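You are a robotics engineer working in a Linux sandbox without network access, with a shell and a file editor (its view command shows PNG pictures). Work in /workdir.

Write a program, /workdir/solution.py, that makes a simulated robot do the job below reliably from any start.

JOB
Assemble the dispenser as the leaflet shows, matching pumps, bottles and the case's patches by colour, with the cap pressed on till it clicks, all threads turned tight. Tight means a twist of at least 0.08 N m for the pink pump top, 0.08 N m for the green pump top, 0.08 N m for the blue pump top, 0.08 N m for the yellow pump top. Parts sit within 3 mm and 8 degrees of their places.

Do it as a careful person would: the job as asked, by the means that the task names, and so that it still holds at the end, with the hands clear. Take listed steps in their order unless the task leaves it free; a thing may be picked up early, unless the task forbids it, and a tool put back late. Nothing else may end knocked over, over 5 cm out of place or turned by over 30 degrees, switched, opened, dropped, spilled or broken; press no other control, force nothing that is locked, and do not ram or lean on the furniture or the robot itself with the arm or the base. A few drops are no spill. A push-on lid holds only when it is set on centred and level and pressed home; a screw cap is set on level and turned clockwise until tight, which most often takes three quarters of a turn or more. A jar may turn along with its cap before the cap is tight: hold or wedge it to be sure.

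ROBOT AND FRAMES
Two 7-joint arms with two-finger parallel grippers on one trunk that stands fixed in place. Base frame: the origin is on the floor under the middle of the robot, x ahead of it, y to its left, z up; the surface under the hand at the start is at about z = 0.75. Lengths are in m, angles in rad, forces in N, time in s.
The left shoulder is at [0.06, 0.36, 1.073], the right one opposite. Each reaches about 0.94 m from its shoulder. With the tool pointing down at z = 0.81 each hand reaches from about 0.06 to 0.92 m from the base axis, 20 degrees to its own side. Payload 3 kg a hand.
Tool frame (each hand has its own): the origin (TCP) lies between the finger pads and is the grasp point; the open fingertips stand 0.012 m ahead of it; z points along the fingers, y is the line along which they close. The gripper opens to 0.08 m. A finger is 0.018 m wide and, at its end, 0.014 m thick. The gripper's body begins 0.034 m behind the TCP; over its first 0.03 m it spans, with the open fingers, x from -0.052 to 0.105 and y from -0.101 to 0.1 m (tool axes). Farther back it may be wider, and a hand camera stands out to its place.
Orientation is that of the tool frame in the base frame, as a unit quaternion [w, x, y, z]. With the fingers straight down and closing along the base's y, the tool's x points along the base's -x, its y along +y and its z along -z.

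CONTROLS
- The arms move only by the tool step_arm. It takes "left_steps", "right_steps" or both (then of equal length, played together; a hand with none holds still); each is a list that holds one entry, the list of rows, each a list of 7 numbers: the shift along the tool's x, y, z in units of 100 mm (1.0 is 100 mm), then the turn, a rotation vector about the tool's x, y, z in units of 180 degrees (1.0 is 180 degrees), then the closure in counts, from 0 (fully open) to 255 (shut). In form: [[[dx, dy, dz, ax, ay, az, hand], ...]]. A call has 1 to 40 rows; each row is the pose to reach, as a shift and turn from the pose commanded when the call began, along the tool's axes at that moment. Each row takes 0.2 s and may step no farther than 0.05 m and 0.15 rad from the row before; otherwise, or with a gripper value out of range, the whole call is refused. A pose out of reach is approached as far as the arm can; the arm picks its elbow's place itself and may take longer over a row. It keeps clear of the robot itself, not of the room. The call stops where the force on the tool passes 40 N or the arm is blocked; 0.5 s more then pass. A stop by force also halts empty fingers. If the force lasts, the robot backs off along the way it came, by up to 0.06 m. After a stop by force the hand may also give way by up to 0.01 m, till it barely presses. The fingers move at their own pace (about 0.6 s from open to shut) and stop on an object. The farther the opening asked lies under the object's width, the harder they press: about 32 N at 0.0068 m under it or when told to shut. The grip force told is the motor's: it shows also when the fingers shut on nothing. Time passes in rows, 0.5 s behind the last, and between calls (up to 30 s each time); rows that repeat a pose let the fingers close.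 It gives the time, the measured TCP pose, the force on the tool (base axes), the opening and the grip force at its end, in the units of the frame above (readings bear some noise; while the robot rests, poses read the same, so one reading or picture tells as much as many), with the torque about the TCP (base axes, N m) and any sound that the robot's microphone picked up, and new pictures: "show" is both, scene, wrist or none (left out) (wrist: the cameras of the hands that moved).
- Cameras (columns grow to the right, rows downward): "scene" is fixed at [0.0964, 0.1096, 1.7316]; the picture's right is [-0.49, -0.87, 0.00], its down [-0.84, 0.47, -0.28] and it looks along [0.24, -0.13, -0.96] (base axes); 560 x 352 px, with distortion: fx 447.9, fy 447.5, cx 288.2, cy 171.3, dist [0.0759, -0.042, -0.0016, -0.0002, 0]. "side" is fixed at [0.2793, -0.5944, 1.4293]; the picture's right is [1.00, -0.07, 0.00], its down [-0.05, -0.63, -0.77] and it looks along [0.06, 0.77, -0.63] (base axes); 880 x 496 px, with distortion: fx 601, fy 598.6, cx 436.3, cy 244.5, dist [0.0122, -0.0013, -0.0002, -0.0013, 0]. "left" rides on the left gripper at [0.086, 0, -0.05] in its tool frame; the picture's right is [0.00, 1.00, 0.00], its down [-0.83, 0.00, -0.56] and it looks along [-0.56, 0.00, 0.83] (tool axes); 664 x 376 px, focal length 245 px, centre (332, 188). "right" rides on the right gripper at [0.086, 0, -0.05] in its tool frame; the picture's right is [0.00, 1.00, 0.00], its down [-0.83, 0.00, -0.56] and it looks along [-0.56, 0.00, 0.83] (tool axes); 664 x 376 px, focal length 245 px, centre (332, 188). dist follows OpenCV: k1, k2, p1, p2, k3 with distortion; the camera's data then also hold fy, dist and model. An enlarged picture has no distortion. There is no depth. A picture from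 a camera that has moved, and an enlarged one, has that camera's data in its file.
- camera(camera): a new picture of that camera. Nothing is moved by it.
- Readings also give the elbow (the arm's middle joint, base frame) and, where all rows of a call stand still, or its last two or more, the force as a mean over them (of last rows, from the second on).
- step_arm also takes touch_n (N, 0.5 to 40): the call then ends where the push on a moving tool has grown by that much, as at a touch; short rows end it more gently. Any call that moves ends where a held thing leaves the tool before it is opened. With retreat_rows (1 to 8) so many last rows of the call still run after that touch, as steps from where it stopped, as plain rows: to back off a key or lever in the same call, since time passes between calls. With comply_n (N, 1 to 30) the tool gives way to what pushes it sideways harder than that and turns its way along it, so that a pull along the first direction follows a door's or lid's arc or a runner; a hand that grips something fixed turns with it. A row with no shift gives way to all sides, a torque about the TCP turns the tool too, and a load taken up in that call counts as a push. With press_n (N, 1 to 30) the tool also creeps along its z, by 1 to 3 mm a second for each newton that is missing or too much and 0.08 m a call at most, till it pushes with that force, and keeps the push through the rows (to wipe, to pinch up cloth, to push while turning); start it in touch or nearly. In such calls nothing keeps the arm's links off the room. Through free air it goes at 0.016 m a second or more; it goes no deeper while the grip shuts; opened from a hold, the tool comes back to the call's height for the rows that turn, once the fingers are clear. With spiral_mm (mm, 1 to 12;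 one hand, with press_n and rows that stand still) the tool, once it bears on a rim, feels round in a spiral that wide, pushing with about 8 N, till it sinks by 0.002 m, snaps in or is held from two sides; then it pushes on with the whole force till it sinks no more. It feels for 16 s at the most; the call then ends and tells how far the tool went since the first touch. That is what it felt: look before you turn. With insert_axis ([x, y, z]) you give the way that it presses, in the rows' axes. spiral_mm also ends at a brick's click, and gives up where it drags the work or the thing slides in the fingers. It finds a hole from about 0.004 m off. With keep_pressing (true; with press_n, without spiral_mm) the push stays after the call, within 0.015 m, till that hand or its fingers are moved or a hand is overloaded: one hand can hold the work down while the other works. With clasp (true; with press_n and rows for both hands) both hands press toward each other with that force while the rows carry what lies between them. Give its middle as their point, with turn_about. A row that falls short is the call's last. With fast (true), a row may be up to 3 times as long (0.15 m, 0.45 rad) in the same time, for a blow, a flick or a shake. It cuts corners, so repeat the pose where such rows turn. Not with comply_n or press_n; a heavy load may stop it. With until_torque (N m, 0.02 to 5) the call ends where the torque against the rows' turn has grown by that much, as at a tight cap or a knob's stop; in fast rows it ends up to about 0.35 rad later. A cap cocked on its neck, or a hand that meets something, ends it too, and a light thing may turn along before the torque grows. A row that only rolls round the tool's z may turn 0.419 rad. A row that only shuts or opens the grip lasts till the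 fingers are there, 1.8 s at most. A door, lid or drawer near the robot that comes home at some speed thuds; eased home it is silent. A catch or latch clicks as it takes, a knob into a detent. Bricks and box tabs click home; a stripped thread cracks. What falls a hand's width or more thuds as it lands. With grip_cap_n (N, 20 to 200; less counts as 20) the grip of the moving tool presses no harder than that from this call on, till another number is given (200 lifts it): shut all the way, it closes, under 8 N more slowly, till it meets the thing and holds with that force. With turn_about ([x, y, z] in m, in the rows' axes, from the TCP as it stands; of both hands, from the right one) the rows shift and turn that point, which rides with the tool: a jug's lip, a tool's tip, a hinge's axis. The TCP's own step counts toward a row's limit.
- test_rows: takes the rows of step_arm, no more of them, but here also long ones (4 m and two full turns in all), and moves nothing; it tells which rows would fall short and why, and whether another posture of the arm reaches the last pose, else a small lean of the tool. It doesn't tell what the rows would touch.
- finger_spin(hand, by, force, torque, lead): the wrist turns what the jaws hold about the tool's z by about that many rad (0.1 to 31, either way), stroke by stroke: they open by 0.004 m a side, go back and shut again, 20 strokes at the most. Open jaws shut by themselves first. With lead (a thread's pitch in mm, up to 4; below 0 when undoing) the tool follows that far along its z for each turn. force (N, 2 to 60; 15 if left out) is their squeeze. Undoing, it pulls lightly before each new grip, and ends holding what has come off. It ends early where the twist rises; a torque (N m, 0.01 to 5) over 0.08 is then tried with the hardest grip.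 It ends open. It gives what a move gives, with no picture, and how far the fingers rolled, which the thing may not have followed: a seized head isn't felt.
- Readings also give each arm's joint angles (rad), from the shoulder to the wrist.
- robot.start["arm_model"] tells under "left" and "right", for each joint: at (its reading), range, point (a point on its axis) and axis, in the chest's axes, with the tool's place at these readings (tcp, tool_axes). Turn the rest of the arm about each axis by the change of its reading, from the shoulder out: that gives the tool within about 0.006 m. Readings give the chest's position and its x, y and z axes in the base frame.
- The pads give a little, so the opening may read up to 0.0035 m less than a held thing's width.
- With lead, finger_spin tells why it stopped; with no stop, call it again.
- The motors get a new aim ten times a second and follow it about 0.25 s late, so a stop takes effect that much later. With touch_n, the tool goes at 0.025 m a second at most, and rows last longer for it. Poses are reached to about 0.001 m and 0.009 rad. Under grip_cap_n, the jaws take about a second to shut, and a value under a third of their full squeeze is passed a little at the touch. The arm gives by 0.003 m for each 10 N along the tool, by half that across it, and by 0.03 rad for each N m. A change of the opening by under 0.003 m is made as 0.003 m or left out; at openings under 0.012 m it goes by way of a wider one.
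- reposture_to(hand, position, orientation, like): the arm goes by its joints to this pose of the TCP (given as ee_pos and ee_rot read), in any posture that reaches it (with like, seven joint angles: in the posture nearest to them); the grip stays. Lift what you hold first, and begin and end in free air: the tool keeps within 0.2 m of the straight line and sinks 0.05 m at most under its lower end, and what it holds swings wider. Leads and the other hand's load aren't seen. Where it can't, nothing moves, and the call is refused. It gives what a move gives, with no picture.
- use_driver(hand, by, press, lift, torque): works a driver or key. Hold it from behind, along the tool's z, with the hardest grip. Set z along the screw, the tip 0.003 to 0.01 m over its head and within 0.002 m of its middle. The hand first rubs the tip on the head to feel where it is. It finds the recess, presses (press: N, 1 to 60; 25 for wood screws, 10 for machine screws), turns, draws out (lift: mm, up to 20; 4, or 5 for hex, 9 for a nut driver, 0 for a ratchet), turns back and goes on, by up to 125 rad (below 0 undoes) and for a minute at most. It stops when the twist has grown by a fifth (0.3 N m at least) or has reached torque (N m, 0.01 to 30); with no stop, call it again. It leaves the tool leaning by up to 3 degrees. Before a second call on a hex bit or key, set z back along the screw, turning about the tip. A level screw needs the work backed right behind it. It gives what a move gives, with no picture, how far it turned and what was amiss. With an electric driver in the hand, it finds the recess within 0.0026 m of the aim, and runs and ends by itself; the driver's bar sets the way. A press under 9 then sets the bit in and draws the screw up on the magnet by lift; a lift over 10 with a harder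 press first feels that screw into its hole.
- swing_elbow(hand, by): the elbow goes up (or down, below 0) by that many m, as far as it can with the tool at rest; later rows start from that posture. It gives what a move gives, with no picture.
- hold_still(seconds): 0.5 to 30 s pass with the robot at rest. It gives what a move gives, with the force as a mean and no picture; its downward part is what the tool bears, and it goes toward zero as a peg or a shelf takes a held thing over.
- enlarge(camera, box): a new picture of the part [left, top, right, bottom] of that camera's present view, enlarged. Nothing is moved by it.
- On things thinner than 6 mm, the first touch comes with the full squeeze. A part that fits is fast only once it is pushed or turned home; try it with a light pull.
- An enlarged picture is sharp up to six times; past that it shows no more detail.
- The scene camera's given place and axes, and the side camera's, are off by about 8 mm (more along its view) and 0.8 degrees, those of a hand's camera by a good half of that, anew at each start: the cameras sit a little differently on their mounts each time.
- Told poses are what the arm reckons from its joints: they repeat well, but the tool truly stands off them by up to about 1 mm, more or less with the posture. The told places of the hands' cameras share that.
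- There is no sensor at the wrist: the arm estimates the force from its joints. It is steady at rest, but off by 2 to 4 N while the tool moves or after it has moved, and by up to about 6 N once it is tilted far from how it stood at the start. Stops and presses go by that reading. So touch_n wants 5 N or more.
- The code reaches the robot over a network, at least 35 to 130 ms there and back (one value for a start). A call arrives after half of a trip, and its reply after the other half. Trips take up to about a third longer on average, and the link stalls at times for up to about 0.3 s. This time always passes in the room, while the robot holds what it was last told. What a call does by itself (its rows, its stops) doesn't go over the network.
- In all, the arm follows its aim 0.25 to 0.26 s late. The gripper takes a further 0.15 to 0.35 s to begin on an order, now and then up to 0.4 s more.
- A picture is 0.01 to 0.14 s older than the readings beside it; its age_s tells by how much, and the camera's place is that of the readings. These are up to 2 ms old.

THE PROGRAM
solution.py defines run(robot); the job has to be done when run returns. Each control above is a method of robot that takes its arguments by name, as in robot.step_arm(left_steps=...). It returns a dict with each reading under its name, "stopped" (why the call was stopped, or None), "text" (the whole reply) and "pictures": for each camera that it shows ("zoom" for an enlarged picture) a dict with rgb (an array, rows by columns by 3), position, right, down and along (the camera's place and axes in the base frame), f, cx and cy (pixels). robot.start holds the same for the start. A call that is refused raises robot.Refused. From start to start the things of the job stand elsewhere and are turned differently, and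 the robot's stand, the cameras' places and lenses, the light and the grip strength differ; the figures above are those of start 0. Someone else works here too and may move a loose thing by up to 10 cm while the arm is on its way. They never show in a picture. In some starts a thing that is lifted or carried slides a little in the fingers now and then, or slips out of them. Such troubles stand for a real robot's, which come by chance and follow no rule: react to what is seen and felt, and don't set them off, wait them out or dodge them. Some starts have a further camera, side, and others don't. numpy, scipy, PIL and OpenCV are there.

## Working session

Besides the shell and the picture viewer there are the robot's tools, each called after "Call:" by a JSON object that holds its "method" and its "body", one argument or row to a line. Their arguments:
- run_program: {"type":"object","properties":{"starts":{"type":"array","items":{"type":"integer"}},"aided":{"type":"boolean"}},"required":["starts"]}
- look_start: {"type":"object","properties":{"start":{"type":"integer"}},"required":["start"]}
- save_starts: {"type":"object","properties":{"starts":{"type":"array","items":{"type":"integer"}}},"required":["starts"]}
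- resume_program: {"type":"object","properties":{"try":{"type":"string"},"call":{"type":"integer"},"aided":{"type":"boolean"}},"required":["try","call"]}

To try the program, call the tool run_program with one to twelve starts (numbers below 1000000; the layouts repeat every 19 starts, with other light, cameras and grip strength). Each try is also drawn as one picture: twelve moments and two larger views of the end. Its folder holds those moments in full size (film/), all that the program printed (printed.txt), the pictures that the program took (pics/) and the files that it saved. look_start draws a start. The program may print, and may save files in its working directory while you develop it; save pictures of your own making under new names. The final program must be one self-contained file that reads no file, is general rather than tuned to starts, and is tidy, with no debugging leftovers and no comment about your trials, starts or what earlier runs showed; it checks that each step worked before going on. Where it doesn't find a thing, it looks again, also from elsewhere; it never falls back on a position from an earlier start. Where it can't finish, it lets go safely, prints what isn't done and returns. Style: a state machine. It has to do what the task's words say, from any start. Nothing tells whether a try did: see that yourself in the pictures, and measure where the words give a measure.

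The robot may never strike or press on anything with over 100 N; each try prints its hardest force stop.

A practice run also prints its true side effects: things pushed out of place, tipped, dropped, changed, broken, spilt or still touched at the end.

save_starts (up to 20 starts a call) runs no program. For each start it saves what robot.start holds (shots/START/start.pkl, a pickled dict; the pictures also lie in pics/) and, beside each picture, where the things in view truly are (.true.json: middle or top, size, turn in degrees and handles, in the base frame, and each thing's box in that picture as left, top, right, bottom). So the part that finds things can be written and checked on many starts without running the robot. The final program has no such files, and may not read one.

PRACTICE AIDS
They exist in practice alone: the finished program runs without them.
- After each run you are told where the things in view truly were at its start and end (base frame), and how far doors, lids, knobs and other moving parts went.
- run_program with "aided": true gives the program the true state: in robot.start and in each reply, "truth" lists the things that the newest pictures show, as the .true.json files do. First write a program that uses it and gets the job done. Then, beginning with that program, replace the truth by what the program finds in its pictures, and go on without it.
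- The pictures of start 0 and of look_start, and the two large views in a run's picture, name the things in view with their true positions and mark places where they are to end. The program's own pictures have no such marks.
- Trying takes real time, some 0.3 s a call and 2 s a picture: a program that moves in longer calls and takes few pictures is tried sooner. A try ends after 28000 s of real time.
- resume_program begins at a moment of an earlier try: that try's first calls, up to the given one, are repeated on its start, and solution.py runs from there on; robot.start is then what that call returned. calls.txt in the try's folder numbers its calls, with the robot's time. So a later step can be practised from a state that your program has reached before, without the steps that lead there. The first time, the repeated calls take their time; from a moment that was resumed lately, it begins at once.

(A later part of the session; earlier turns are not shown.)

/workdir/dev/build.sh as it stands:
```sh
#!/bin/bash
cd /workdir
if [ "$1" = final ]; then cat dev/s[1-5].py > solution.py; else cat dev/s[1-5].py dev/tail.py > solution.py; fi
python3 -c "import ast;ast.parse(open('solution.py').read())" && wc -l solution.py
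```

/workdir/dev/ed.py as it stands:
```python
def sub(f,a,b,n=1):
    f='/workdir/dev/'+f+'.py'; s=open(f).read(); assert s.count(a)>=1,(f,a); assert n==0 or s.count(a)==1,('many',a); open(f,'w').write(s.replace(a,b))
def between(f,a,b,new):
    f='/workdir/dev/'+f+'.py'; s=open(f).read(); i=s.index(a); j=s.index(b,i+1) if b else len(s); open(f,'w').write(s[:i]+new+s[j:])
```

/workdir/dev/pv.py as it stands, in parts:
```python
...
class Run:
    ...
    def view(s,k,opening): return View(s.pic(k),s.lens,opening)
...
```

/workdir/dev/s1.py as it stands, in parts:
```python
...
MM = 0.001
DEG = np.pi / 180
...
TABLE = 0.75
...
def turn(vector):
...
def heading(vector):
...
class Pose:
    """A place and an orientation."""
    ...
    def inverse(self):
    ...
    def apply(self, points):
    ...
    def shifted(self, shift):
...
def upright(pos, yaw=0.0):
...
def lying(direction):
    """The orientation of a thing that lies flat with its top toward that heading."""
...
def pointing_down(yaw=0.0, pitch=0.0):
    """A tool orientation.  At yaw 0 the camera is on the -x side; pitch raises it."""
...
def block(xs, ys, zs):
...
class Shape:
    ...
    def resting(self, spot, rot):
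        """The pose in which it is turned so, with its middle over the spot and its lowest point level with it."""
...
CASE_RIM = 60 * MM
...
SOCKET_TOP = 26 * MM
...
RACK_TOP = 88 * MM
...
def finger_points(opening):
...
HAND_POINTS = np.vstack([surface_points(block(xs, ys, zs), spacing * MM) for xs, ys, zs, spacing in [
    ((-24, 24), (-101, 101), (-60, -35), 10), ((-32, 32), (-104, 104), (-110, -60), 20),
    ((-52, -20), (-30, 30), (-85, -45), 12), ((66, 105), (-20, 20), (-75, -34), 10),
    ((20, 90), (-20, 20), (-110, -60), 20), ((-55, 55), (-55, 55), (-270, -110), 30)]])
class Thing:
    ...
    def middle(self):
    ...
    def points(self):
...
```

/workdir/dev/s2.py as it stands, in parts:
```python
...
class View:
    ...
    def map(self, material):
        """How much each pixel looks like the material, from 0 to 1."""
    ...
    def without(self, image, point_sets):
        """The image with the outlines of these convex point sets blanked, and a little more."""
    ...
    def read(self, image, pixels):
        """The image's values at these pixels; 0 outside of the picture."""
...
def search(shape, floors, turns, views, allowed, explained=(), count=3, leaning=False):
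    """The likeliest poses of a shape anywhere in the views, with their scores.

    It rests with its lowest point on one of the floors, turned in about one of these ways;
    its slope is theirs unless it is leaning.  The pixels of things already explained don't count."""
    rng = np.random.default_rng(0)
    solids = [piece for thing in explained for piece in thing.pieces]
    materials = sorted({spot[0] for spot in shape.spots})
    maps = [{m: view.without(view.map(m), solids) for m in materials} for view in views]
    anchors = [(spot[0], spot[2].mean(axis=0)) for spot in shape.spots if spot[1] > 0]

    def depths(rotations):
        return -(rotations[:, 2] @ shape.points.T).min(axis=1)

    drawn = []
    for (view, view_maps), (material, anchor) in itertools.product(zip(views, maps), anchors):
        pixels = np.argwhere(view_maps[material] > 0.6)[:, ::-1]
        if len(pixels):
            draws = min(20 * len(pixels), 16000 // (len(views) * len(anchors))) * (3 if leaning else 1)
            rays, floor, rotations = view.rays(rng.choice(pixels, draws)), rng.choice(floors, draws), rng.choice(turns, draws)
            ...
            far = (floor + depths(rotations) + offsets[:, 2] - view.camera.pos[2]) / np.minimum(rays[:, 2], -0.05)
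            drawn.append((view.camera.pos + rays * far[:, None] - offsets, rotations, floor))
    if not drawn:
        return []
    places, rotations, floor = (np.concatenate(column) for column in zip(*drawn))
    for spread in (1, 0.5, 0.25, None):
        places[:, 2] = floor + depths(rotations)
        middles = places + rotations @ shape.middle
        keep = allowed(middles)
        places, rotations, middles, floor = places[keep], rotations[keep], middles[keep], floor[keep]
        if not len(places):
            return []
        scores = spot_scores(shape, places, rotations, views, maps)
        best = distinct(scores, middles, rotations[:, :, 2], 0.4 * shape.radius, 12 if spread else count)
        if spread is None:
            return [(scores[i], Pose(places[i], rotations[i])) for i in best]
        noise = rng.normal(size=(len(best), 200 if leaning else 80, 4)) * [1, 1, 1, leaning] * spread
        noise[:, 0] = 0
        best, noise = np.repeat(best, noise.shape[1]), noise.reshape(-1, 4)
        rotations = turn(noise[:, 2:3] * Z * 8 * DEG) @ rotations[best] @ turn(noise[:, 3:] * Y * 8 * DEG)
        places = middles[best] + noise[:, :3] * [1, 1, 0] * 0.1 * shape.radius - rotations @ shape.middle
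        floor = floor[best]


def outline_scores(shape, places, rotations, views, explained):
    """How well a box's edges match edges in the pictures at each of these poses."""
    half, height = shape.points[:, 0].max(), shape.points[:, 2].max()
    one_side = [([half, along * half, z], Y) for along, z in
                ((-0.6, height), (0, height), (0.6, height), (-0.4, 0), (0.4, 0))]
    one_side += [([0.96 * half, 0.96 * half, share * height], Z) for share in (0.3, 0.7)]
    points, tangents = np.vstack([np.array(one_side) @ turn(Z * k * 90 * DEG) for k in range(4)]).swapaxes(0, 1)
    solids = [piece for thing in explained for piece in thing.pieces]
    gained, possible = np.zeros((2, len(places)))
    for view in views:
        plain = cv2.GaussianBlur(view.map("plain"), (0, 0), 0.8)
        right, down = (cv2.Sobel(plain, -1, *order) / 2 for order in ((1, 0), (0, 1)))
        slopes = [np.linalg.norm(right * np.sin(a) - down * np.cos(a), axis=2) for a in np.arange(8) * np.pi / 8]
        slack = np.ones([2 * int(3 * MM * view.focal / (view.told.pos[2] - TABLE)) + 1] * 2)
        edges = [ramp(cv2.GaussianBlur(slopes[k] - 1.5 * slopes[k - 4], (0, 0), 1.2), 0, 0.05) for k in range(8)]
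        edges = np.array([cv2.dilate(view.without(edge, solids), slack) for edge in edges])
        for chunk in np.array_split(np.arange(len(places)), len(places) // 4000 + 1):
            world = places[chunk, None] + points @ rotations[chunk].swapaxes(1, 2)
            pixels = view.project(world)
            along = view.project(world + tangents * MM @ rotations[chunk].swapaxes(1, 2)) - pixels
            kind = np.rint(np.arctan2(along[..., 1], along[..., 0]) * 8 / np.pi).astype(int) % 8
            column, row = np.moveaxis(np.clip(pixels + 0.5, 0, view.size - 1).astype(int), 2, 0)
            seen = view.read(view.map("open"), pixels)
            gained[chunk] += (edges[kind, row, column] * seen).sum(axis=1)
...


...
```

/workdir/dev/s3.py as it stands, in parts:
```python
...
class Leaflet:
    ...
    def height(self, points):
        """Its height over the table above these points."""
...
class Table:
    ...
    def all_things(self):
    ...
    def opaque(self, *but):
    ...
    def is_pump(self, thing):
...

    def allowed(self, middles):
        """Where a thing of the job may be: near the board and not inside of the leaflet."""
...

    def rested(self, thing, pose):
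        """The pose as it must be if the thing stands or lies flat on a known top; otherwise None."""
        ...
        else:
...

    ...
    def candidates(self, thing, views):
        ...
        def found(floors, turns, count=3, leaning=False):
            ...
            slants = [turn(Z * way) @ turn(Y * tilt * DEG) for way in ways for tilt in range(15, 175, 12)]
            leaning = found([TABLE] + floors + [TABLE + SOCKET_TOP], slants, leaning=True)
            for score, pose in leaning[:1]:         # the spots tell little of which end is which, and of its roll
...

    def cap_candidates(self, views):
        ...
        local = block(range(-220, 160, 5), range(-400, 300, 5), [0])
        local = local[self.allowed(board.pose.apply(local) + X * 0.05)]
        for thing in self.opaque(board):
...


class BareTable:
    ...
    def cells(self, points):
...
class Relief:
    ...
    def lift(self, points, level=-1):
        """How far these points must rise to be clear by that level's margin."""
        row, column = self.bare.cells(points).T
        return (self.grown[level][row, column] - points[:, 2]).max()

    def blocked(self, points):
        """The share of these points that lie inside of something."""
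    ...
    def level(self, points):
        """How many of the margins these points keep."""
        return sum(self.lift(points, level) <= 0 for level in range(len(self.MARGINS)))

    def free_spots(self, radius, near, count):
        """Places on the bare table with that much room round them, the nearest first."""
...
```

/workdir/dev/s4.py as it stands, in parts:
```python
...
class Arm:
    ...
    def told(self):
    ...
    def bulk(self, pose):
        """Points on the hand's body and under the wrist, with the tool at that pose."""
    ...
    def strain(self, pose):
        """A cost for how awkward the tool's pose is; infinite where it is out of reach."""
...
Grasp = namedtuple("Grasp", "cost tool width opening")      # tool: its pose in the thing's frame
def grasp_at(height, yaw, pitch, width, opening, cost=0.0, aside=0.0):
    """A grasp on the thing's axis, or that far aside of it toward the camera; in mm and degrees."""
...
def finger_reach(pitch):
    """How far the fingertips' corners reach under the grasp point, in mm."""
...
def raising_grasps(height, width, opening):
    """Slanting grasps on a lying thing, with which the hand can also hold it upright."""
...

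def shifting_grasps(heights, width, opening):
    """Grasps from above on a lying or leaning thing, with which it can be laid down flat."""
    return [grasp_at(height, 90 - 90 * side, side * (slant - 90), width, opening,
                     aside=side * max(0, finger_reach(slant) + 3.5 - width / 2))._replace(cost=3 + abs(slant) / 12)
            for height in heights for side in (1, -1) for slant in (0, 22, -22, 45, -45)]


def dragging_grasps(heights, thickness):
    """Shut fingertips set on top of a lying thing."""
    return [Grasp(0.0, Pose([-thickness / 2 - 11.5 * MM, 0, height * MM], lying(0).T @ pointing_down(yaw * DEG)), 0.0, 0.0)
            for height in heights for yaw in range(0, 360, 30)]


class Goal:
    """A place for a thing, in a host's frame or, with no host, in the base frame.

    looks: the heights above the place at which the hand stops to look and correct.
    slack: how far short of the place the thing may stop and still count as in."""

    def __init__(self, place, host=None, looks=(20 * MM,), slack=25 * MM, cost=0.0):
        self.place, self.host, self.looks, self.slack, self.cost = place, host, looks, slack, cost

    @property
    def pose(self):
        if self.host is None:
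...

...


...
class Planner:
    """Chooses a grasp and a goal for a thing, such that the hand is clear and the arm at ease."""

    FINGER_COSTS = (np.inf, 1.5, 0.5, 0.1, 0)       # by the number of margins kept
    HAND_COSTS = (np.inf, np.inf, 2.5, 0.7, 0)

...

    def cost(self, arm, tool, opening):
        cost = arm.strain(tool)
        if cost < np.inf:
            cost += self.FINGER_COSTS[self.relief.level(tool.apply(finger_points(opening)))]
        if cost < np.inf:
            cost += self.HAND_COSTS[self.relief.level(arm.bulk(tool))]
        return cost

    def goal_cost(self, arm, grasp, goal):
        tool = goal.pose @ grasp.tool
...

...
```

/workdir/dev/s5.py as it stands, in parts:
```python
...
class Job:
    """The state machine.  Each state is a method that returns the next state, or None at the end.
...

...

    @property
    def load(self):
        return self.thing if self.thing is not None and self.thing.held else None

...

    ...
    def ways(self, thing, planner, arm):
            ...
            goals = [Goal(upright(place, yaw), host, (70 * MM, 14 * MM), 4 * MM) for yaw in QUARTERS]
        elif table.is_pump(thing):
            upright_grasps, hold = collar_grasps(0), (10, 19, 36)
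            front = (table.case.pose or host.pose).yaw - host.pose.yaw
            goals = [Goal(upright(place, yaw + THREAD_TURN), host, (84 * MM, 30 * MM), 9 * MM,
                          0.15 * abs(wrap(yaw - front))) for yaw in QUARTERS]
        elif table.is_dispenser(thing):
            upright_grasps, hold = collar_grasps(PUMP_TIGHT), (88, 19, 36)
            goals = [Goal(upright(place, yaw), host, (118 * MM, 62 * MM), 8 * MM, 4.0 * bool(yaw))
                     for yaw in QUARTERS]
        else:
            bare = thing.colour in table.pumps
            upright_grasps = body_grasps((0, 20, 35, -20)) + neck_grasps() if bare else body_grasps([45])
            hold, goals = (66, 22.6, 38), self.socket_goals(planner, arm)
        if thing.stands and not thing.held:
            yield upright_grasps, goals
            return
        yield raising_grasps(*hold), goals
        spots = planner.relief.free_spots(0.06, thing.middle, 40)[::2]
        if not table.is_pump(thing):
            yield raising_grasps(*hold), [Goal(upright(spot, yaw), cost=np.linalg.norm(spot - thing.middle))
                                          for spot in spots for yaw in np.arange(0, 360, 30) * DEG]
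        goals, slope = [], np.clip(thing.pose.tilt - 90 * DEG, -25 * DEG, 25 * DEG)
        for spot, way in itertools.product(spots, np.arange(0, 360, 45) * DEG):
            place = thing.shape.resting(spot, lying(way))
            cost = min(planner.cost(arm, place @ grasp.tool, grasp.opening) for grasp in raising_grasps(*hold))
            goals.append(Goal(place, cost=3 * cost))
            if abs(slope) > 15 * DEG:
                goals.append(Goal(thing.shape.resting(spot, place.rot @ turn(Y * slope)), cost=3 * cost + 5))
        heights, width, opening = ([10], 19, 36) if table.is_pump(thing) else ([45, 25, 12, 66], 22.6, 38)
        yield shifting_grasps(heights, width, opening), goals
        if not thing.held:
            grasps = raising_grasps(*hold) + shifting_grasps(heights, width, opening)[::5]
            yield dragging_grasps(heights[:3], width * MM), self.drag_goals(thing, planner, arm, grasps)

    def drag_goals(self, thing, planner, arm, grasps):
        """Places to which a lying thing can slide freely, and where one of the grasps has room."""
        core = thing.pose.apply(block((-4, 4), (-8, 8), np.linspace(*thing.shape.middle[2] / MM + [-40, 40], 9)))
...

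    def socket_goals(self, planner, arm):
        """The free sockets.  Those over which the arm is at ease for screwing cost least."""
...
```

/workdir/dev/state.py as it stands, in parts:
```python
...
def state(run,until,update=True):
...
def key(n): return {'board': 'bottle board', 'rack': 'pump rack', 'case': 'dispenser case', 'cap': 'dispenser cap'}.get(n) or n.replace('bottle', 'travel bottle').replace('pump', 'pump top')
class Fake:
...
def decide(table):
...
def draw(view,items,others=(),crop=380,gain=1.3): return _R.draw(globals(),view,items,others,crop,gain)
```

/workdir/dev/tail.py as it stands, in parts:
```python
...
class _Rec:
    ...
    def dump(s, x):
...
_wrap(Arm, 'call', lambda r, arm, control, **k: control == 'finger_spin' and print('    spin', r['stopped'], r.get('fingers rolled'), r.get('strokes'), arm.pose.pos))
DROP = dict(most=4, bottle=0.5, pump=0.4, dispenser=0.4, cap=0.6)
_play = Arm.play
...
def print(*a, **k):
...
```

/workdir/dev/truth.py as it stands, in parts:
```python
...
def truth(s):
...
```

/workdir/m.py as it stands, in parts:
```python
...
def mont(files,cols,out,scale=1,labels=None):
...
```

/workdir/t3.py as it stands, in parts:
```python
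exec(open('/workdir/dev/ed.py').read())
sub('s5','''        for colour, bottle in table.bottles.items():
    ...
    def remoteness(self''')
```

View /workdir/v1.png

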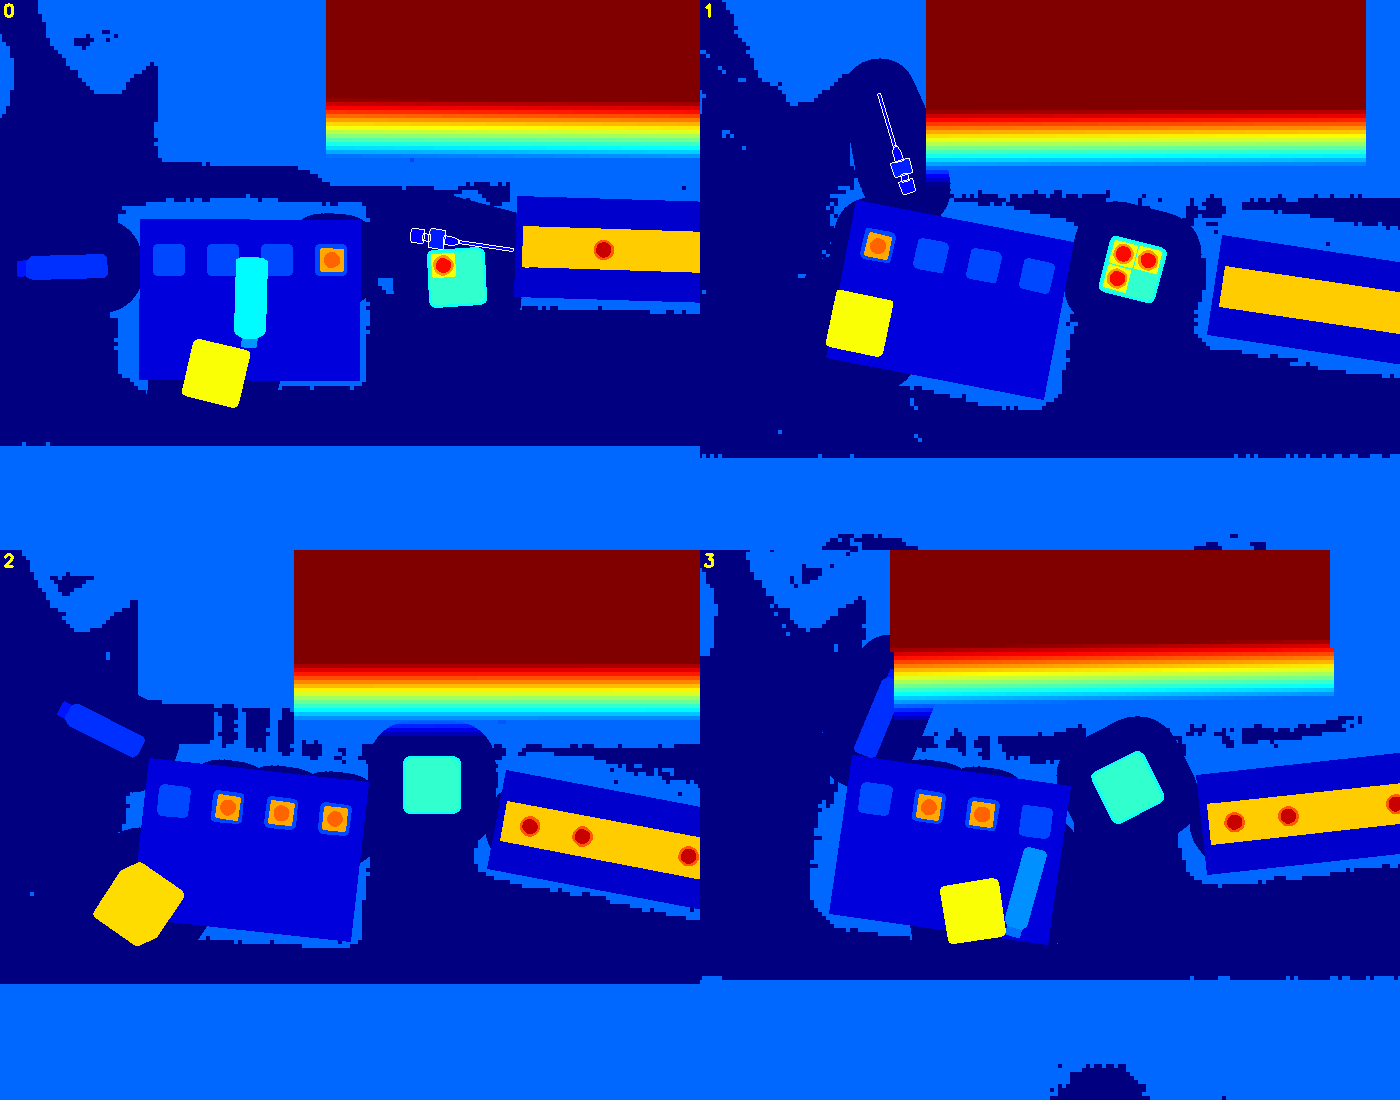

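```bash
cd /workdir; python3 - <<'EOF'
exec(open('/workdir/dev/ed.py').read())
sub('s1','''    @property
    def stands(self):''','''    def parts(self, material, eye):
        """Its pieces of that material, and its marks of it that face the eye."""
        pose = self.pose
        marks = [mark for mark in self.shape.marks if (pose.inverse().apply(eye) - mark.points[0]) @ mark.normal > 0]
        return [pose.apply(part.points) for part in self.shape.solids + marks if part.material == material]

    @property
    def stands(self):''')
between('s2','''    It rests with its lowest point on one of the floors''','''    def depths''','''    It rests with its lowest point on one of the floors, turned in about one of these ways;
    if it is leaning, its slope and height may differ from those.  What other things explain doesn't count."""
    rng = np.random.default_rng(0)
    maps = [{material: view.without(view.map(material), [part for thing in explained
                                                         for part in thing.parts(material, view.told.pos)])
             for material in {spot[0] for spot in shape.spots}} for view in views]
    anchors = [(spot[0], spot[2].mean(axis=0)) for spot in shape.spots if spot[1] > 0]

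''')
sub('s2','keep = allowed(middles)','keep = allowed(places + rotations @ anchors[0][1])')
between('s2','''        noise = rng.normal(size=(len(best), 200''','''def outline_scores''','''        noise = rng.normal(size=(len(best), 300 if leaning else 80, 5)) * [1, 1, 1, leaning, leaning] * spread
        noise[:, 0] = 0
        best, noise = np.repeat(best, noise.shape[1]), noise.reshape(-1, 5)
        rotations = turn(noise[:, 2:3] * Z * 8 * DEG) @ rotations[best] @ turn(noise[:, 3:4] * Y * 8 * DEG)
        places = middles[best] + noise[:, :3] * [1, 1, 0] * 0.1 * shape.radius - rotations @ shape.middle
        floor = np.maximum(floor[best] + noise[:, 4] * 4 * MM, TABLE)


''')
between('s3','''    def allowed(self, middles):''','''    def rested''','''    def allowed(self, points):
        """Where a thing of the job may be: near the board, and not just a picture on the leaflet."""
        if self.board.pose is None:
            return np.linalg.norm(points - [0.5, 0, TABLE], axis=1) < 0.65
        near = self.remoteness(points) < 0.5
        if self.leaflet is None:
            return near
        sheet = self.leaflet.height(points)
        return near & (sheet < np.maximum(0.02, points[:, 2] - TABLE - 0.012))

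''')
sub('s3',"leaning = found([TABLE] + floors + [TABLE + SOCKET_TOP], slants, leaning=True)","""tops = [SOCKET_TOP] + [CASE_RIM - 0.015, CASE_RIM, RACK_TOP] * thing.handled
            leaning = found([TABLE] + floors + [TABLE + top for top in tops], slants, leaning=True)""")
sub('s3',"local = local[self.allowed(board.pose.apply(local) + X * 0.05)]","local = local[self.allowed(board.pose.apply(local) + X * 0.038)]")
sub('tail',"DROP = dict(most=4, bottle=0.5, pump=0.4, dispenser=0.4, cap=0.6)","DROP = {}")
EOF
cat > t6.py <<'EOF'
exec(open('/workdir/dev/state.py').read())
ims=[]
for run,until,name in (('019_start31',53,'yellow'),('019_start40',86,'yellow'),('019_start20',228,'blue'),('019_start24',377,'green')):
    t0=time.time(); t,V,truth=state(run,until); p=t.pumps[name]; print(run,'%.0fs'%(time.time()-t0),len(V),p.pose and (p.middle,p.pose.tilt/DEG,heading(p.pose.axis)/DEG),truth.get(name+' pump top')['centre'])
    for x in t.all_things():
        tr=truth[key(x.name)]; print('    ',x.name,x.pose and (np.linalg.norm((x.middle-tr['centre'])[:2])/MM).round(1),end=';')
    print(); decide(t); pickle.dump(t,open(f'/tmp/tab_{run}.pkl','wb'))
    if p.pose: ims+=[draw(v,[(p.shape,p.pose)],t.opaque(p),300) for v in V[1:8:2]]
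mont(ims,4,'v1.png')
EOF
export OMP_NUM_THREADS=1 OPENBLAS_NUM_THREADS=1; time python3 t6.py
```

```text
Traceback (most recent call last):
  File "/workdir/t6.py", line 4, in <module>
    t0=time.time(); t,V,truth=state(run,until); p=t.pumps[name]; print(run,'%.0fs'%(time.time()-t0),len(V),p.pose and (p.middle,p.pose.tilt/DEG,heading(p.pose.axis)/DEG),truth.get(name+' pump top')['centre'])
                              ~~~~~^^^^^^^^^^^
  File "<string>", line 43, in state
  File "s3.py", line 204, in update
  File "s3.py", line 188, in find
  File "s3.py", line 236, in candidates
TypeError: can't multiply sequence by non-int of type 'numpy.bool'

real	0m9.905s
user	0m9.242s
sys	0m0.500s
```

```bash
cd /workdir; sed -i 's/x.handled=k in truth and k in first and np.linalg.norm(np.subtract(truth\[k\]\[.centre.\],first\[k\]\[.centre.\]))>0.01/x.handled=bool(k in truth and k in first and np.linalg.norm(np.subtract(truth[k]["centre"],first[k]["centre"]))>0.01)/' dev/state.py
export OMP_NUM_THREADS=1 OPENBLAS_NUM_THREADS=1; time python3 t6.py
```

```text
019_start31 15s 10 (array([0.5386, 0.1112, 0.8168]), np.float64(101.11440342881401), np.float64(-98.75554850963356)) [0.54, 0.11, 0.816]
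     board 1.3;     rack 1.4;     case 1.3;     yellow bottle 1.8;     blue bottle 1.2;     pink bottle 1.3;     green bottle 1.4;     yellow pump 1.8;     blue pump 0.8;     pink pump 1.2;     green pump 1.1;     cap 1.2;
   move the yellow pump drag grasp [-21.   0.  10.] yaw -69 lean 11 -> yaw -69 lean 11 (array([0.4682, 0.0752, 0.8133]), 101) 0.0 0.5s
019_start40 29s 10 (array([0.424 , 0.0135, 0.8133]), np.float64(88.37182820011881), np.float64(-74.84269435682032)) [0.424, 0.012, 0.812]
     board 1.6;     rack 3.3;     case 1.9;     yellow bottle 1.5;     blue bottle 2.4;     pink bottle 1.1;     green bottle 1.8;     yellow pump 1.5;     blue pump 2.4;     pink pump 2.7;     green pump 3.8;     cap 0.8;
   move the yellow pump grip grasp [-5.  0. 10.] yaw -75 lean 2 -> yaw -0 lean 0 (array([0.4633, 0.5073, 0.7597]), 90) 0.019 0.7s
019_start20 52s 12 (array([ 0.4972, -0.0329,  0.7631]), np.float64(96.20124455391687), np.float64(80.63289064146254)) [0.498, -0.032, 0.76]
     board 1.0;     rack 2.5;     case 0.8;     yellow bottle 1.7;     blue bottle 1.9;     pink bottle 2.0;     green bottle 1.6;     blue pump 1.2;     pink pump 2.2;     green pump 2.2;     cap 1.1;
   SETBACK there is no way to get at the blue pump 1.0s
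019_start24 24s 10 (array([0.5076, 0.3323, 0.7613]), np.float64(91.2463917241433), np.float64(-162.80290357395322)) [0.508, 0.331, 0.761]
     board 1.6;     rack 0.8;     case 1.5;     yellow bottle 1.9;     blue bottle 1.3;     pink bottle 0.5;     green bottle 1.1;     green pump 1.3;     cap 1.6;
   SETBACK there is no way to get at the green pump 0.6s
real	2m3.540s
user	2m0.097s
sys	0m3.387s
```

```bash
cd /workdir; python3 - <<'EOF'
exec(open('/workdir/dev/ed.py').read())
between('s4','def shifting_grasps','class Goal','''def shifting_grasps(heights, width, opening):
    """Grasps from above on a lying or leaning thing, with which it can be laid down flat."""
    return [grasp_at(height, 90 - 90 * side, side * (slant - 90), width, opening,
                     aside=side * max(0, finger_reach(slant) + 3.5 - width / 2))._replace(cost=3 + abs(slant) / 12)
            for height in heights for side in (1, -1) for slant in (0, 11, -11, 22, -22, 33, -33, 45, -45)]


def rolled(grasps):
    """These grasps on a round thing, also from a little to either side."""
    return [grasp._replace(cost=grasp.cost + abs(roll) / 10, tool=upright((0, 0, 0), roll * DEG) @ grasp.tool)
            for grasp in grasps for roll in (0, 10, -10, 20, -20)]


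def dragging_grasps(heights, thickness):
    """Shut fingertips, or their lower edge, set on top of a lying thing."""
    grasps = []
    for height, yaw, pitch in itertools.product(heights, range(0, 360, 15), (0, 15, -15, 30, -30, 45)):
        rot = lying(0).T @ pointing_down(yaw * DEG, pitch * DEG)
        tip = np.array([-9 * np.sign(pitch), 0, 11.5])
        grasps.append(Grasp(abs(pitch) / 15, Pose(([-thickness / 2, 0, height] - rot @ tip) * MM, rot), 0.0, 0.0))
    return grasps


''')
between('s5','''        yield raising_grasps(*hold), goals
''','''    def socket_goals''','''        if table.is_pump(thing):
            raising = rolled(raising_grasps(*hold))
            shifting = rolled(shifting_grasps([10], 19, 34)) + shifting_grasps([27], 16.5, 38)
            dragging = dragging_grasps([7], 19.4) + dragging_grasps([27], 14.2)
        else:
            raising, shifting = raising_grasps(*hold), shifting_grasps([45, 25, 12, 66], 22.6, 38)
            dragging = dragging_grasps([45, 25, 12, 66], 22.6)
        yield raising, goals
        spots = planner.relief.free_spots(0.06, thing.middle, 40)[::2]
        if not table.is_pump(thing):
            yield raising, [Goal(upright(spot, yaw), cost=np.linalg.norm(spot - thing.middle))
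                            for spot in spots for yaw in np.arange(0, 360, 30) * DEG]
        goals, slope = [], np.clip(thing.pose.tilt - 90 * DEG, -25 * DEG, 25 * DEG)
        for spot, way in itertools.product(spots, np.arange(0, 360, 45) * DEG):
            place = thing.shape.resting(spot, lying(way))
            cost = 3 * planner.least_cost(arm, raising_grasps(*hold), place)
            goals.append(Goal(place, cost=cost))
            if abs(slope) > 15 * DEG:
                goals.append(Goal(thing.shape.resting(spot, place.rot @ turn(Y * slope)), cost=cost + 5))
        yield shifting, goals
        if not thing.held:
            yield dragging, self.drag_goals(thing, planner, arm, raising + shifting)

    def drag_goals(self, thing, planner, arm, grasps):
        """Places to which a lying thing can slide freely, and where one of the grasps has room."""
        core = thing.pose.apply(block((-4, 4), (-6, 6), np.linspace(*thing.shape.middle[2] / MM + [-44, 44], 9)))
        goals = []
        for length, way in itertools.product((0.02, 0.04, 0.07, 0.1), np.arange(0, 360, 15) * DEG):
            shift = turn(Z * way) @ X * length
            rubs = sum(planner.relief.blocked(core + shift * share) for share in np.arange(0.005, length, 0.005) / length)
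            rolls = self.table.is_pump(thing) * abs(shift @ thing.pose.rot[:, 1])
            place = thing.pose.shifted(shift)
            goals.append(Goal(place, cost=planner.least_cost(arm, grasps, place) + 10 * (rubs + length + 3 * rolls)))
        return goals

''')
sub('s4','''    def goal_cost(self''','''    def least_cost(self, arm, grasps, pose):
        """The cost of the best of these grasps on the thing at that pose."""
        least = np.inf
        for grasp in grasps:
            if grasp.cost < least:
                least = min(least, grasp.cost + self.cost(arm, pose @ grasp.tool, grasp.opening))
        return least

    def goal_cost(self''')
sub('s4','''        cost = arm.strain(tool)
        if cost < np.inf:
            cost += self.FINGER_COSTS[self.relief.level(tool.apply(finger_points(opening)))]
        if cost < np.inf:
            cost += self.HAND_COSTS[self.relief.level(arm.bulk(tool))]
        return cost
''','''        cost = self.FINGER_COSTS[self.relief.level(tool.apply(finger_points(opening)))]
        if cost < np.inf:
            cost += arm.strain(tool)
        if cost < np.inf:
            cost += self.HAND_COSTS[self.relief.level(arm.bulk(tool))]
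        return cost
''')
sub('s4',"HAND_COSTS = (np.inf, np.inf, 2.5, 0.7, 0)","HAND_COSTS = (np.inf, np.inf, 2.5, 0.7, 0)")
sub('s3','''        return sum(self.lift(points, level) <= 0 for level in range(len(self.MARGINS)))''','''        row, column = self.bare.cells(points).T
        return sum((grown[row, column] <= points[:, 2]).all() for grown in self.grown)''')
EOF
cat > t7.py <<'EOF'
exec(open('/workdir/dev/state.py').read())
for run in ('019_start31','019_start40','019_start20','019_start24'):
    t=pickle.load(open(f'/tmp/tab_{run}.pkl','rb')); print(run); decide(t)
EOF
export OMP_NUM_THREADS=1 OPENBLAS_NUM_THREADS=1; time python3 t7.py
```

```text
019_start31
   move the yellow pump drag grasp [-21.   0.   7.] yaw -54 lean 11 -> yaw -54 lean 11 (array([0.4682, 0.0752, 0.8133]), 101) 0.0 2.7s
019_start40
   move the yellow pump grip grasp [-6.  0. 27.] yaw -75 lean 2 -> yaw -0 lean 0 (array([0.4333, 0.4473, 0.7597]), 90) 0.0165 0.7s
019_start20
   SETBACK there is no way to get at the blue pump 2.8s
019_start24
   SETBACK there is no way to get at the green pump 2.2s
real	0m9.122s
user	0m8.961s
sys	0m0.157s
```

```bash
cd /workdir; cat > t8.py <<'EOF'
exec(open('/workdir/dev/state.py').read())
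for run,c in (('019_start31','yellow'),('019_start20','blue'),('019_start24','green')):
    t=pickle.load(open(f'/tmp/tab_{run}.pkl','rb')); p=t.pumps[c]; pl=Planner(t,p); job=Job(Fake()); job.table=t; a=job.arm; R=pl.relief
    print(run,p.pose.pos,'leaflet',t.leaflet.pose.pos,t.leaflet.margin,'case',t.case.pose.pos)
    for name,G in (('shift',rolled(shifting_grasps([10], 19, 34)) + shifting_grasps([27], 16.5, 38)),('drag',dragging_grasps([7], 19.4) + dragging_grasps([27], 14.2))):
        rows=[]
        for g in G:
            tool=p.pose@g.tool; rows.append((R.lift(a.bulk(tool),1)/MM,R.lift(tool.apply(finger_points(g.opening)),0)/MM,R.lift(tool.apply(HAND_POINTS),1)/MM,a.strain(tool),a.yaw(tool)/DEG,180-tool.tilt/DEG,g.tool.pos[2]/MM,pl.cost(a,tool,g.opening)))
        rows=np.array(rows); rows=rows[rows[:,3]<np.inf]; rows=rows[np.argsort(np.maximum(rows[:,0],rows[:,1]))]; print(name); print(rows[:5].round(1))
EOF
export OMP_NUM_THREADS=1 OPENBLAS_NUM_THREADS=1; time python3 t8.py
```

```text
019_start31 [0.5359 0.0933 0.8133] leaflet [ 0.592  -0.0046  0.75  ] 0.01 case [0.5439 0.0786 0.75  ]
shift
[[-16.8   0.3 -16.8   0.2 -98.8   0.2  10.    inf]
 [ -5.7   0.8  -5.7   0.3 -98.8  10.9  10.    inf]
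 [  0.1   1.3   0.1   0.5 -98.8  21.9  10.    inf]
 [-14.7   2.3 -14.7   0.2 -98.8   0.2  27.    inf]
 [ -3.7   2.4  -3.7   0.6 -98.8  33.1  10.    inf]]
drag
[[ -30.8  -14.9  -30.8    0.2  -98.8    3.9   12.7    0.9]
 [ -17.6  -14.9  -17.6    0.4  -98.8   18.9    9.     2.9]
 [ -31.8  -14.8  -31.8    0.5  -98.8   26.1    1.3    0.5]
 [ -25.6  -14.3  -25.6    0.3 -113.5    5.    12.5    0.3]
 [ -38.7  -14.2  -38.7    0.5 -113.5   25.9    1.5    0.5]]
019_start20 [ 0.5002 -0.0148  0.7611] leaflet [ 0.5659 -0.1172  0.75  ] 0.01 case [ 0.463  -0.0278  0.75  ]
shift
[[ 45.2   2.   45.2   0.4 -99.3  17.2  27.    inf]
 [ 46.3  40.1  46.3   0.8 -99.3  28.2  27.    inf]
 [ 53.9  -0.8  53.9   0.2 -99.3   6.2  27.    inf]
 [ 55.4  37.   55.4   1.2 -99.3  39.2  27.    inf]
 [ 67.6  -2.5  67.6   0.2 -99.3   4.8  27.    inf]]
drag
[[   0.8  -12.7    0.8    0.2   -9.4   30.1   27.     inf]
 [  26.4  -12.6   26.4    0.2   50.8    6.2   27.     inf]
 [  26.6  -12.9   26.6    0.5   65.8    6.2   27.     inf]
 [  27.    29.7   27.     0.5 -114.2   21.    21.5    inf]
 [  27.    29.7   27.     0.7   65.8   21.    21.5    inf]]
019_start24 [0.49   0.3268 0.7609] leaflet [0.4679 0.0806 0.75  ] 0.01 case [0.3817 0.0937 0.75  ]
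shift
[[  43.7   40.3   43.7    0.6 -163.2   21.8   10.     inf]
 [  43.7   26.3   43.7    0.3   17.2    1.3   27.     inf]
 [  43.7   26.3   43.7    0.6 -162.8    1.3   27.     inf]
 [  36.4   46.8   36.4    1.5   17.    15.5   10.     inf]
 [  47.7   29.7   47.7    1.2   17.2   12.3   27.     inf]]
drag
[[   7.5  -16.1    7.5    0.3  -72.8    1.3   27.     inf]
 [  12.9   -1.3   12.9    1.6 -177.8   16.1    1.5    inf]
 [  15.1    2.9   15.1    0.4 -177.8    1.3    7.     inf]
 [  21.1  -16.1   21.1    1.1  -57.8   15.    25.5    inf]
 [  21.2  -16.1   21.2    0.3  -57.8    1.3   27.     inf]]
real	0m1.476s
user	0m1.319s
sys	0m0.157s
```

```bash
cd /workdir; python3 - <<'EOF'
exec(open('/workdir/dev/ed.py').read())
between('s4','def shifting_grasps','def rolled','''def shifting_grasps(heights, width, opening):
    """Grasps from above on a lying or leaning thing, with which it can be laid down flat."""
    grasps = []
    for height, side, slant, higher in itertools.product(heights, (1, -1), range(-44, 45, 11), (0, 2.5)):
        aside = side * (max(0, finger_reach(slant) + 3.5 - width / 2) + higher)
        grasp = grasp_at(height, 90 - 90 * side, side * (slant - 90), width, opening, aside=aside)
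        grasps.append(grasp._replace(cost=3 + abs(slant) / 12 + higher))
    return grasps


''')
sub('s5',"shifting_grasps([27], 16.5, 38)","[\n                grasp._replace(cost=grasp.cost + 3) for grasp in shifting_grasps([27], 16.5, 38)]")
sub('s5',"(0, 15, -15, 30, -30, 45)","") if 0 else None
sub('s4',"(0, 15, -15, 30, -30, 45)","(0, 10, -10, 20, -20, 30, 38, 45)")
EOF
export OMP_NUM_THREADS=1 OPENBLAS_NUM_THREADS=1; time python3 t7.py; time python3 dev/plan.py 1 4 6 18 2>&1 | cut -c1-150 | tail -70
```

```text
019_start31
   move the yellow pump grip grasp [-9.  0. 10.] yaw -99 lean 0 -> yaw 0 lean 11 (array([0.5074, 0.5806, 0.7597]), 90) 0.019 0.2s
019_start40
   move the yellow pump grip grasp [-5.  0. 10.] yaw -75 lean 2 -> yaw 0 lean 0 (array([0.4333, 0.4473, 0.7597]), 90) 0.019 0.5s
019_start20
   SETBACK there is no way to get at the blue pump 4.0s
019_start24
   SETBACK there is no way to get at the green pump 4.5s
   move the blue bottle                 grasp [ 0.  0. 68.] open 40 yaw 29 lean 0 -> yaw 0 lean 0 board cost 0.0 0.0 1.0 cpu 0.3
   move the pink bottle                 grasp [ 0.  0. 68.] open 31 yaw 38 lean 0 -> yaw -90 lean 0 board cost 0.3 0.2 1.2 cpu 0.2
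   move the yellow pump                 grasp [ 0.  0. 14.] open 36 yaw 28 lean 0 -> yaw -150 lean 0 yellow bottle cost 0.0 0.5 0.8 cpu 0.3
   move the yellow bottle to the case   grasp [ 0.  0. 92.] open 36 yaw -46 lean 0 -> yaw -42 lean 0 case cost 0.0 0.1 0.1 cpu 0.4
   move the blue pump                   grasp [ 0.  0. 14.] open 36 yaw 28 lean 0 -> yaw -149 lean 0 blue bottle cost 0.0 0.5 0.8 cpu 0.2
   move the blue bottle to the case     grasp [ 0.  0. 92.] open 36 yaw -90 lean 0 -> yaw -87 lean 0 case cost 0.0 0.2 1.3 cpu 0.4
   move the pink pump                   grasp [ 0.  0. 14.] open 36 yaw 13 lean 0 -> yaw -164 lean 0 pink bottle cost 0.0 0.5 0.8 cpu 0.2
   move the pink bottle to the case     grasp [ 0.  0. 92.] open 36 yaw 0 lean 0 -> yaw 3 lean 0 case cost 0.0 0.0 0.5 cpu 0.4
   move the green bottle                grasp [-6.  0. 66.] open 38 yaw 92 lean 45 -> yaw -90 lean 45 board cost 1.5 1.3 2.2 cpu 0.1
   move the green pump                  grasp [ 0.  0. 14.] open 36 yaw 13 lean 0 -> yaw -164 lean 0 green bottle cost 0.0 1.1 0.8 cpu 0.3
   move the green bottle to the case    grasp [-4. -4. 92.] open 36 yaw 45 lean 0 -> yaw 48 lean 0 case cost 0.5 0.1 1.7 cpu 0.5
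   move the cap to the case             grasp [ 0.  0. 54.] open 80 yaw -14 lean 0 -> yaw 3 lean 0 case cost 0.0 0.8 0.1 cpu 0.1
   move the pink bottle                 grasp [ 0.  0. 68.] open 40 yaw -43 lean 0 -> yaw -77 lean 0 board cost 0.0 0.1 1.2 cpu 0.1
   move the yellow pump                 grasp [ 0.  0. 14.] open 36 yaw -142 lean 0 -> yaw 45 lean 0 yellow bottle cost 0.0 0.7 0.8 cpu 0.2
   move the yellow bottle to the case   grasp [ 0.  0. 92.] open 36 yaw -31 lean 0 -> yaw -33 lean 0 case cost 0.0 0.3 0.1 cpu 0.4
   move the blue pump                   grasp [ 0.  0. 14.] open 36 yaw -142 lean 0 -> yaw 44 lean 0 blue bottle cost 0.0 0.7 0.6 cpu 0.2
   move the blue bottle to the case     grasp [ 0.  0. 92.] open 36 yaw -47 lean 0 -> yaw -48 lean 0 case cost 0.3 0.1 1.6 cpu 0.4
   move the pink pump                   grasp [ 0.  0. 14.] open 36 yaw 8 lean 0 -> yaw -166 lean 0 pink bottle cost 0.0 0.5 0.8 cpu 0.2
   move the pink bottle to the case     grasp [ 0.  0. 92.] open 36 yaw 13 lean 0 -> yaw 12 lean 0 case cost 0.0 0.0 0.5 cpu 0.4
   move the green bottle                grasp [-5.  0. 45.] open 38 yaw 4 lean 11 -> yaw 0 lean 11 [0.3444 0.4372 0.7614] cost 3.9 0.6 6.8 cpu 0.4
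   move the green bottle                grasp [-6.  0. 66.] open 38 yaw -0 lean 45 -> yaw -167 lean 45 board cost 1.5 0.6 3.1 cpu 0.1
   move the green pump                  grasp [ 0.  0. 16.] open 36 yaw -217 lean 15 -> yaw -31 lean 15 green bottle cost 0.5 1.0 0.6 cpu 0.2
   move the green bottle to the case    grasp [-4. -4. 92.] open 36 yaw -122 lean 0 -> yaw -123 lean 0 case cost 0.5 1.4 1.7 cpu 0.4
   move the cap to the case             grasp [ 0.  0. 54.] open 80 yaw -24 lean 0 -> yaw 12 lean 0 case cost 0.0 0.3 0.1 cpu 0.1
   move the yellow pump                 grasp [ 0.  0. 17.] open 36 yaw -6 lean 38 -> yaw -83 lean 38 yellow bottle cost 1.3 2.0 1.5 cpu 0.2
   move the yellow bottle to the case   grasp [ 0.  0. 92.] open 36 yaw 51 lean 0 -> yaw -71 lean 0 case cost 0.0 0.1 0.7 cpu 0.6
   move the blue pump                   grasp [ 0.  0. 16.] open 36 yaw -36 lean 15 -> yaw -24 lean 15 blue bottle cost 0.5 0.7 0.9 cpu 0.1
   move the blue bottle to the case     grasp [ 0.  0. 92.] open 36 yaw -85 lean 0 -> yaw 64 lean 0 case cost 0.0 0.1 1.0 cpu 0.3
   move the pink pump                   grasp [ 0.  0. 17.] open 36 yaw -36 lean 30 -> yaw 67 lean 30 pink bottle cost 1.0 0.6 1.2 cpu 0.2
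   move the pink bottle to the case     grasp [ 0.  0. 92.] open 36 yaw -84 lean 0 -> yaw -26 lean 0 case cost 0.0 0.1 0.5 cpu 0.5
   move the green bottle                grasp [-6.  0. 66.] open 38 yaw 93 lean 41 -> yaw -85 lean 49 board cost 1.6 1.3 2.2 cpu 0.1
   move the green pump                  grasp [ 0.  0. 17.] open 36 yaw -51 lean 38 -> yaw -129 lean 38 green bottle cost 1.3 2.4 1.4 cpu 0.2
   move the green bottle to the case    grasp [-4. -4. 92.] open 36 yaw -40 lean 0 -> yaw -161 lean 0 case cost 0.5 0.1 1.8 cpu 0.4
   move the cap to the case             grasp [ 0.  0. 54.] open 80 yaw 24 lean 0 -> yaw -26 lean 0 case cost 0.0 0.0 0.3 cpu 0.1
   move the blue bottle                 grasp [-23.   0.  66.] open 0 yaw -15 lean 0 -> yaw -15 lean 0 [0.4721 0.1331 0.7614] cost 0.0 0.1 4.8 cpu 2.6
   move the blue bottle                 grasp [-3.  0. 66.] open 38 yaw -105 lean 0 -> yaw -0 lean 0 [0.4201 0.5514 0.7614] cost 3.0 1.4 7.0 cpu 0.4
   move the yellow pump                 grasp [ 0.  0. 14.] open 36 yaw 19 lean 0 -> yaw -151 lean 0 yellow bottle cost 0.0 0.5 0.8 cpu 0.2
   move the yellow bottle to the case   grasp [ 0.  0. 92.] open 36 yaw -2 lean 0 -> yaw -3 lean 0 case cost 0.0 0.1 0.0 cpu 0.4
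   move the blue bottle                 grasp [-6.  0. 66.] open 38 yaw -0 lean 45 -> yaw -2 lean 45 board cost 1.5 0.7 4.3 cpu 0.1
   move the blue pump                   grasp [ 0.  0. 14.] open 36 yaw 19 lean 0 -> yaw -151 lean 0 blue bottle cost 0.0 0.5 0.8 cpu 0.2
   move the blue bottle to the case     grasp [ 0.  0. 92.] open 36 yaw -92 lean 0 -> yaw -93 lean 0 case cost 0.0 0.2 1.3 cpu 0.6
   move the pink pump                   grasp [ 0.  0. 14.] open 36 yaw 34 lean 0 -> yaw -135 lean 0 pink bottle cost 0.0 0.6 0.7 cpu 0.4
   move the pink bottle to the case     grasp [ 0.  0. 92.] open 36 yaw -1 lean 0 -> yaw -3 lean 0 case cost 0.0 0.0 0.5 cpu 0.6
   move the green pump                  grasp [ 0.  0. 14.] open 36 yaw 4 lean 0 -> yaw -168 lean 0 green bottle cost 0.0 0.5 0.8 cpu 0.4
   move the green bottle to the case    grasp [-4. -4. 92.] open 36 yaw 41 lean 0 -> yaw 42 lean 0 case cost 0.5 0.1 1.6 cpu 0.7
   move the cap to the case             grasp [ 0.  0. 54.] open 80 yaw -34 lean 0 -> yaw -3 lean 0 case cost 0.0 0.1 0.1 cpu 0.1
real	0m9.735s
user	0m9.622s
sys	0m0.112s

real	0m18.566s
user	0m18.128s
sys	0m0.422s
```

```bash
cd /workdir; dev/build.sh
```

```text
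2117 solution.py
```

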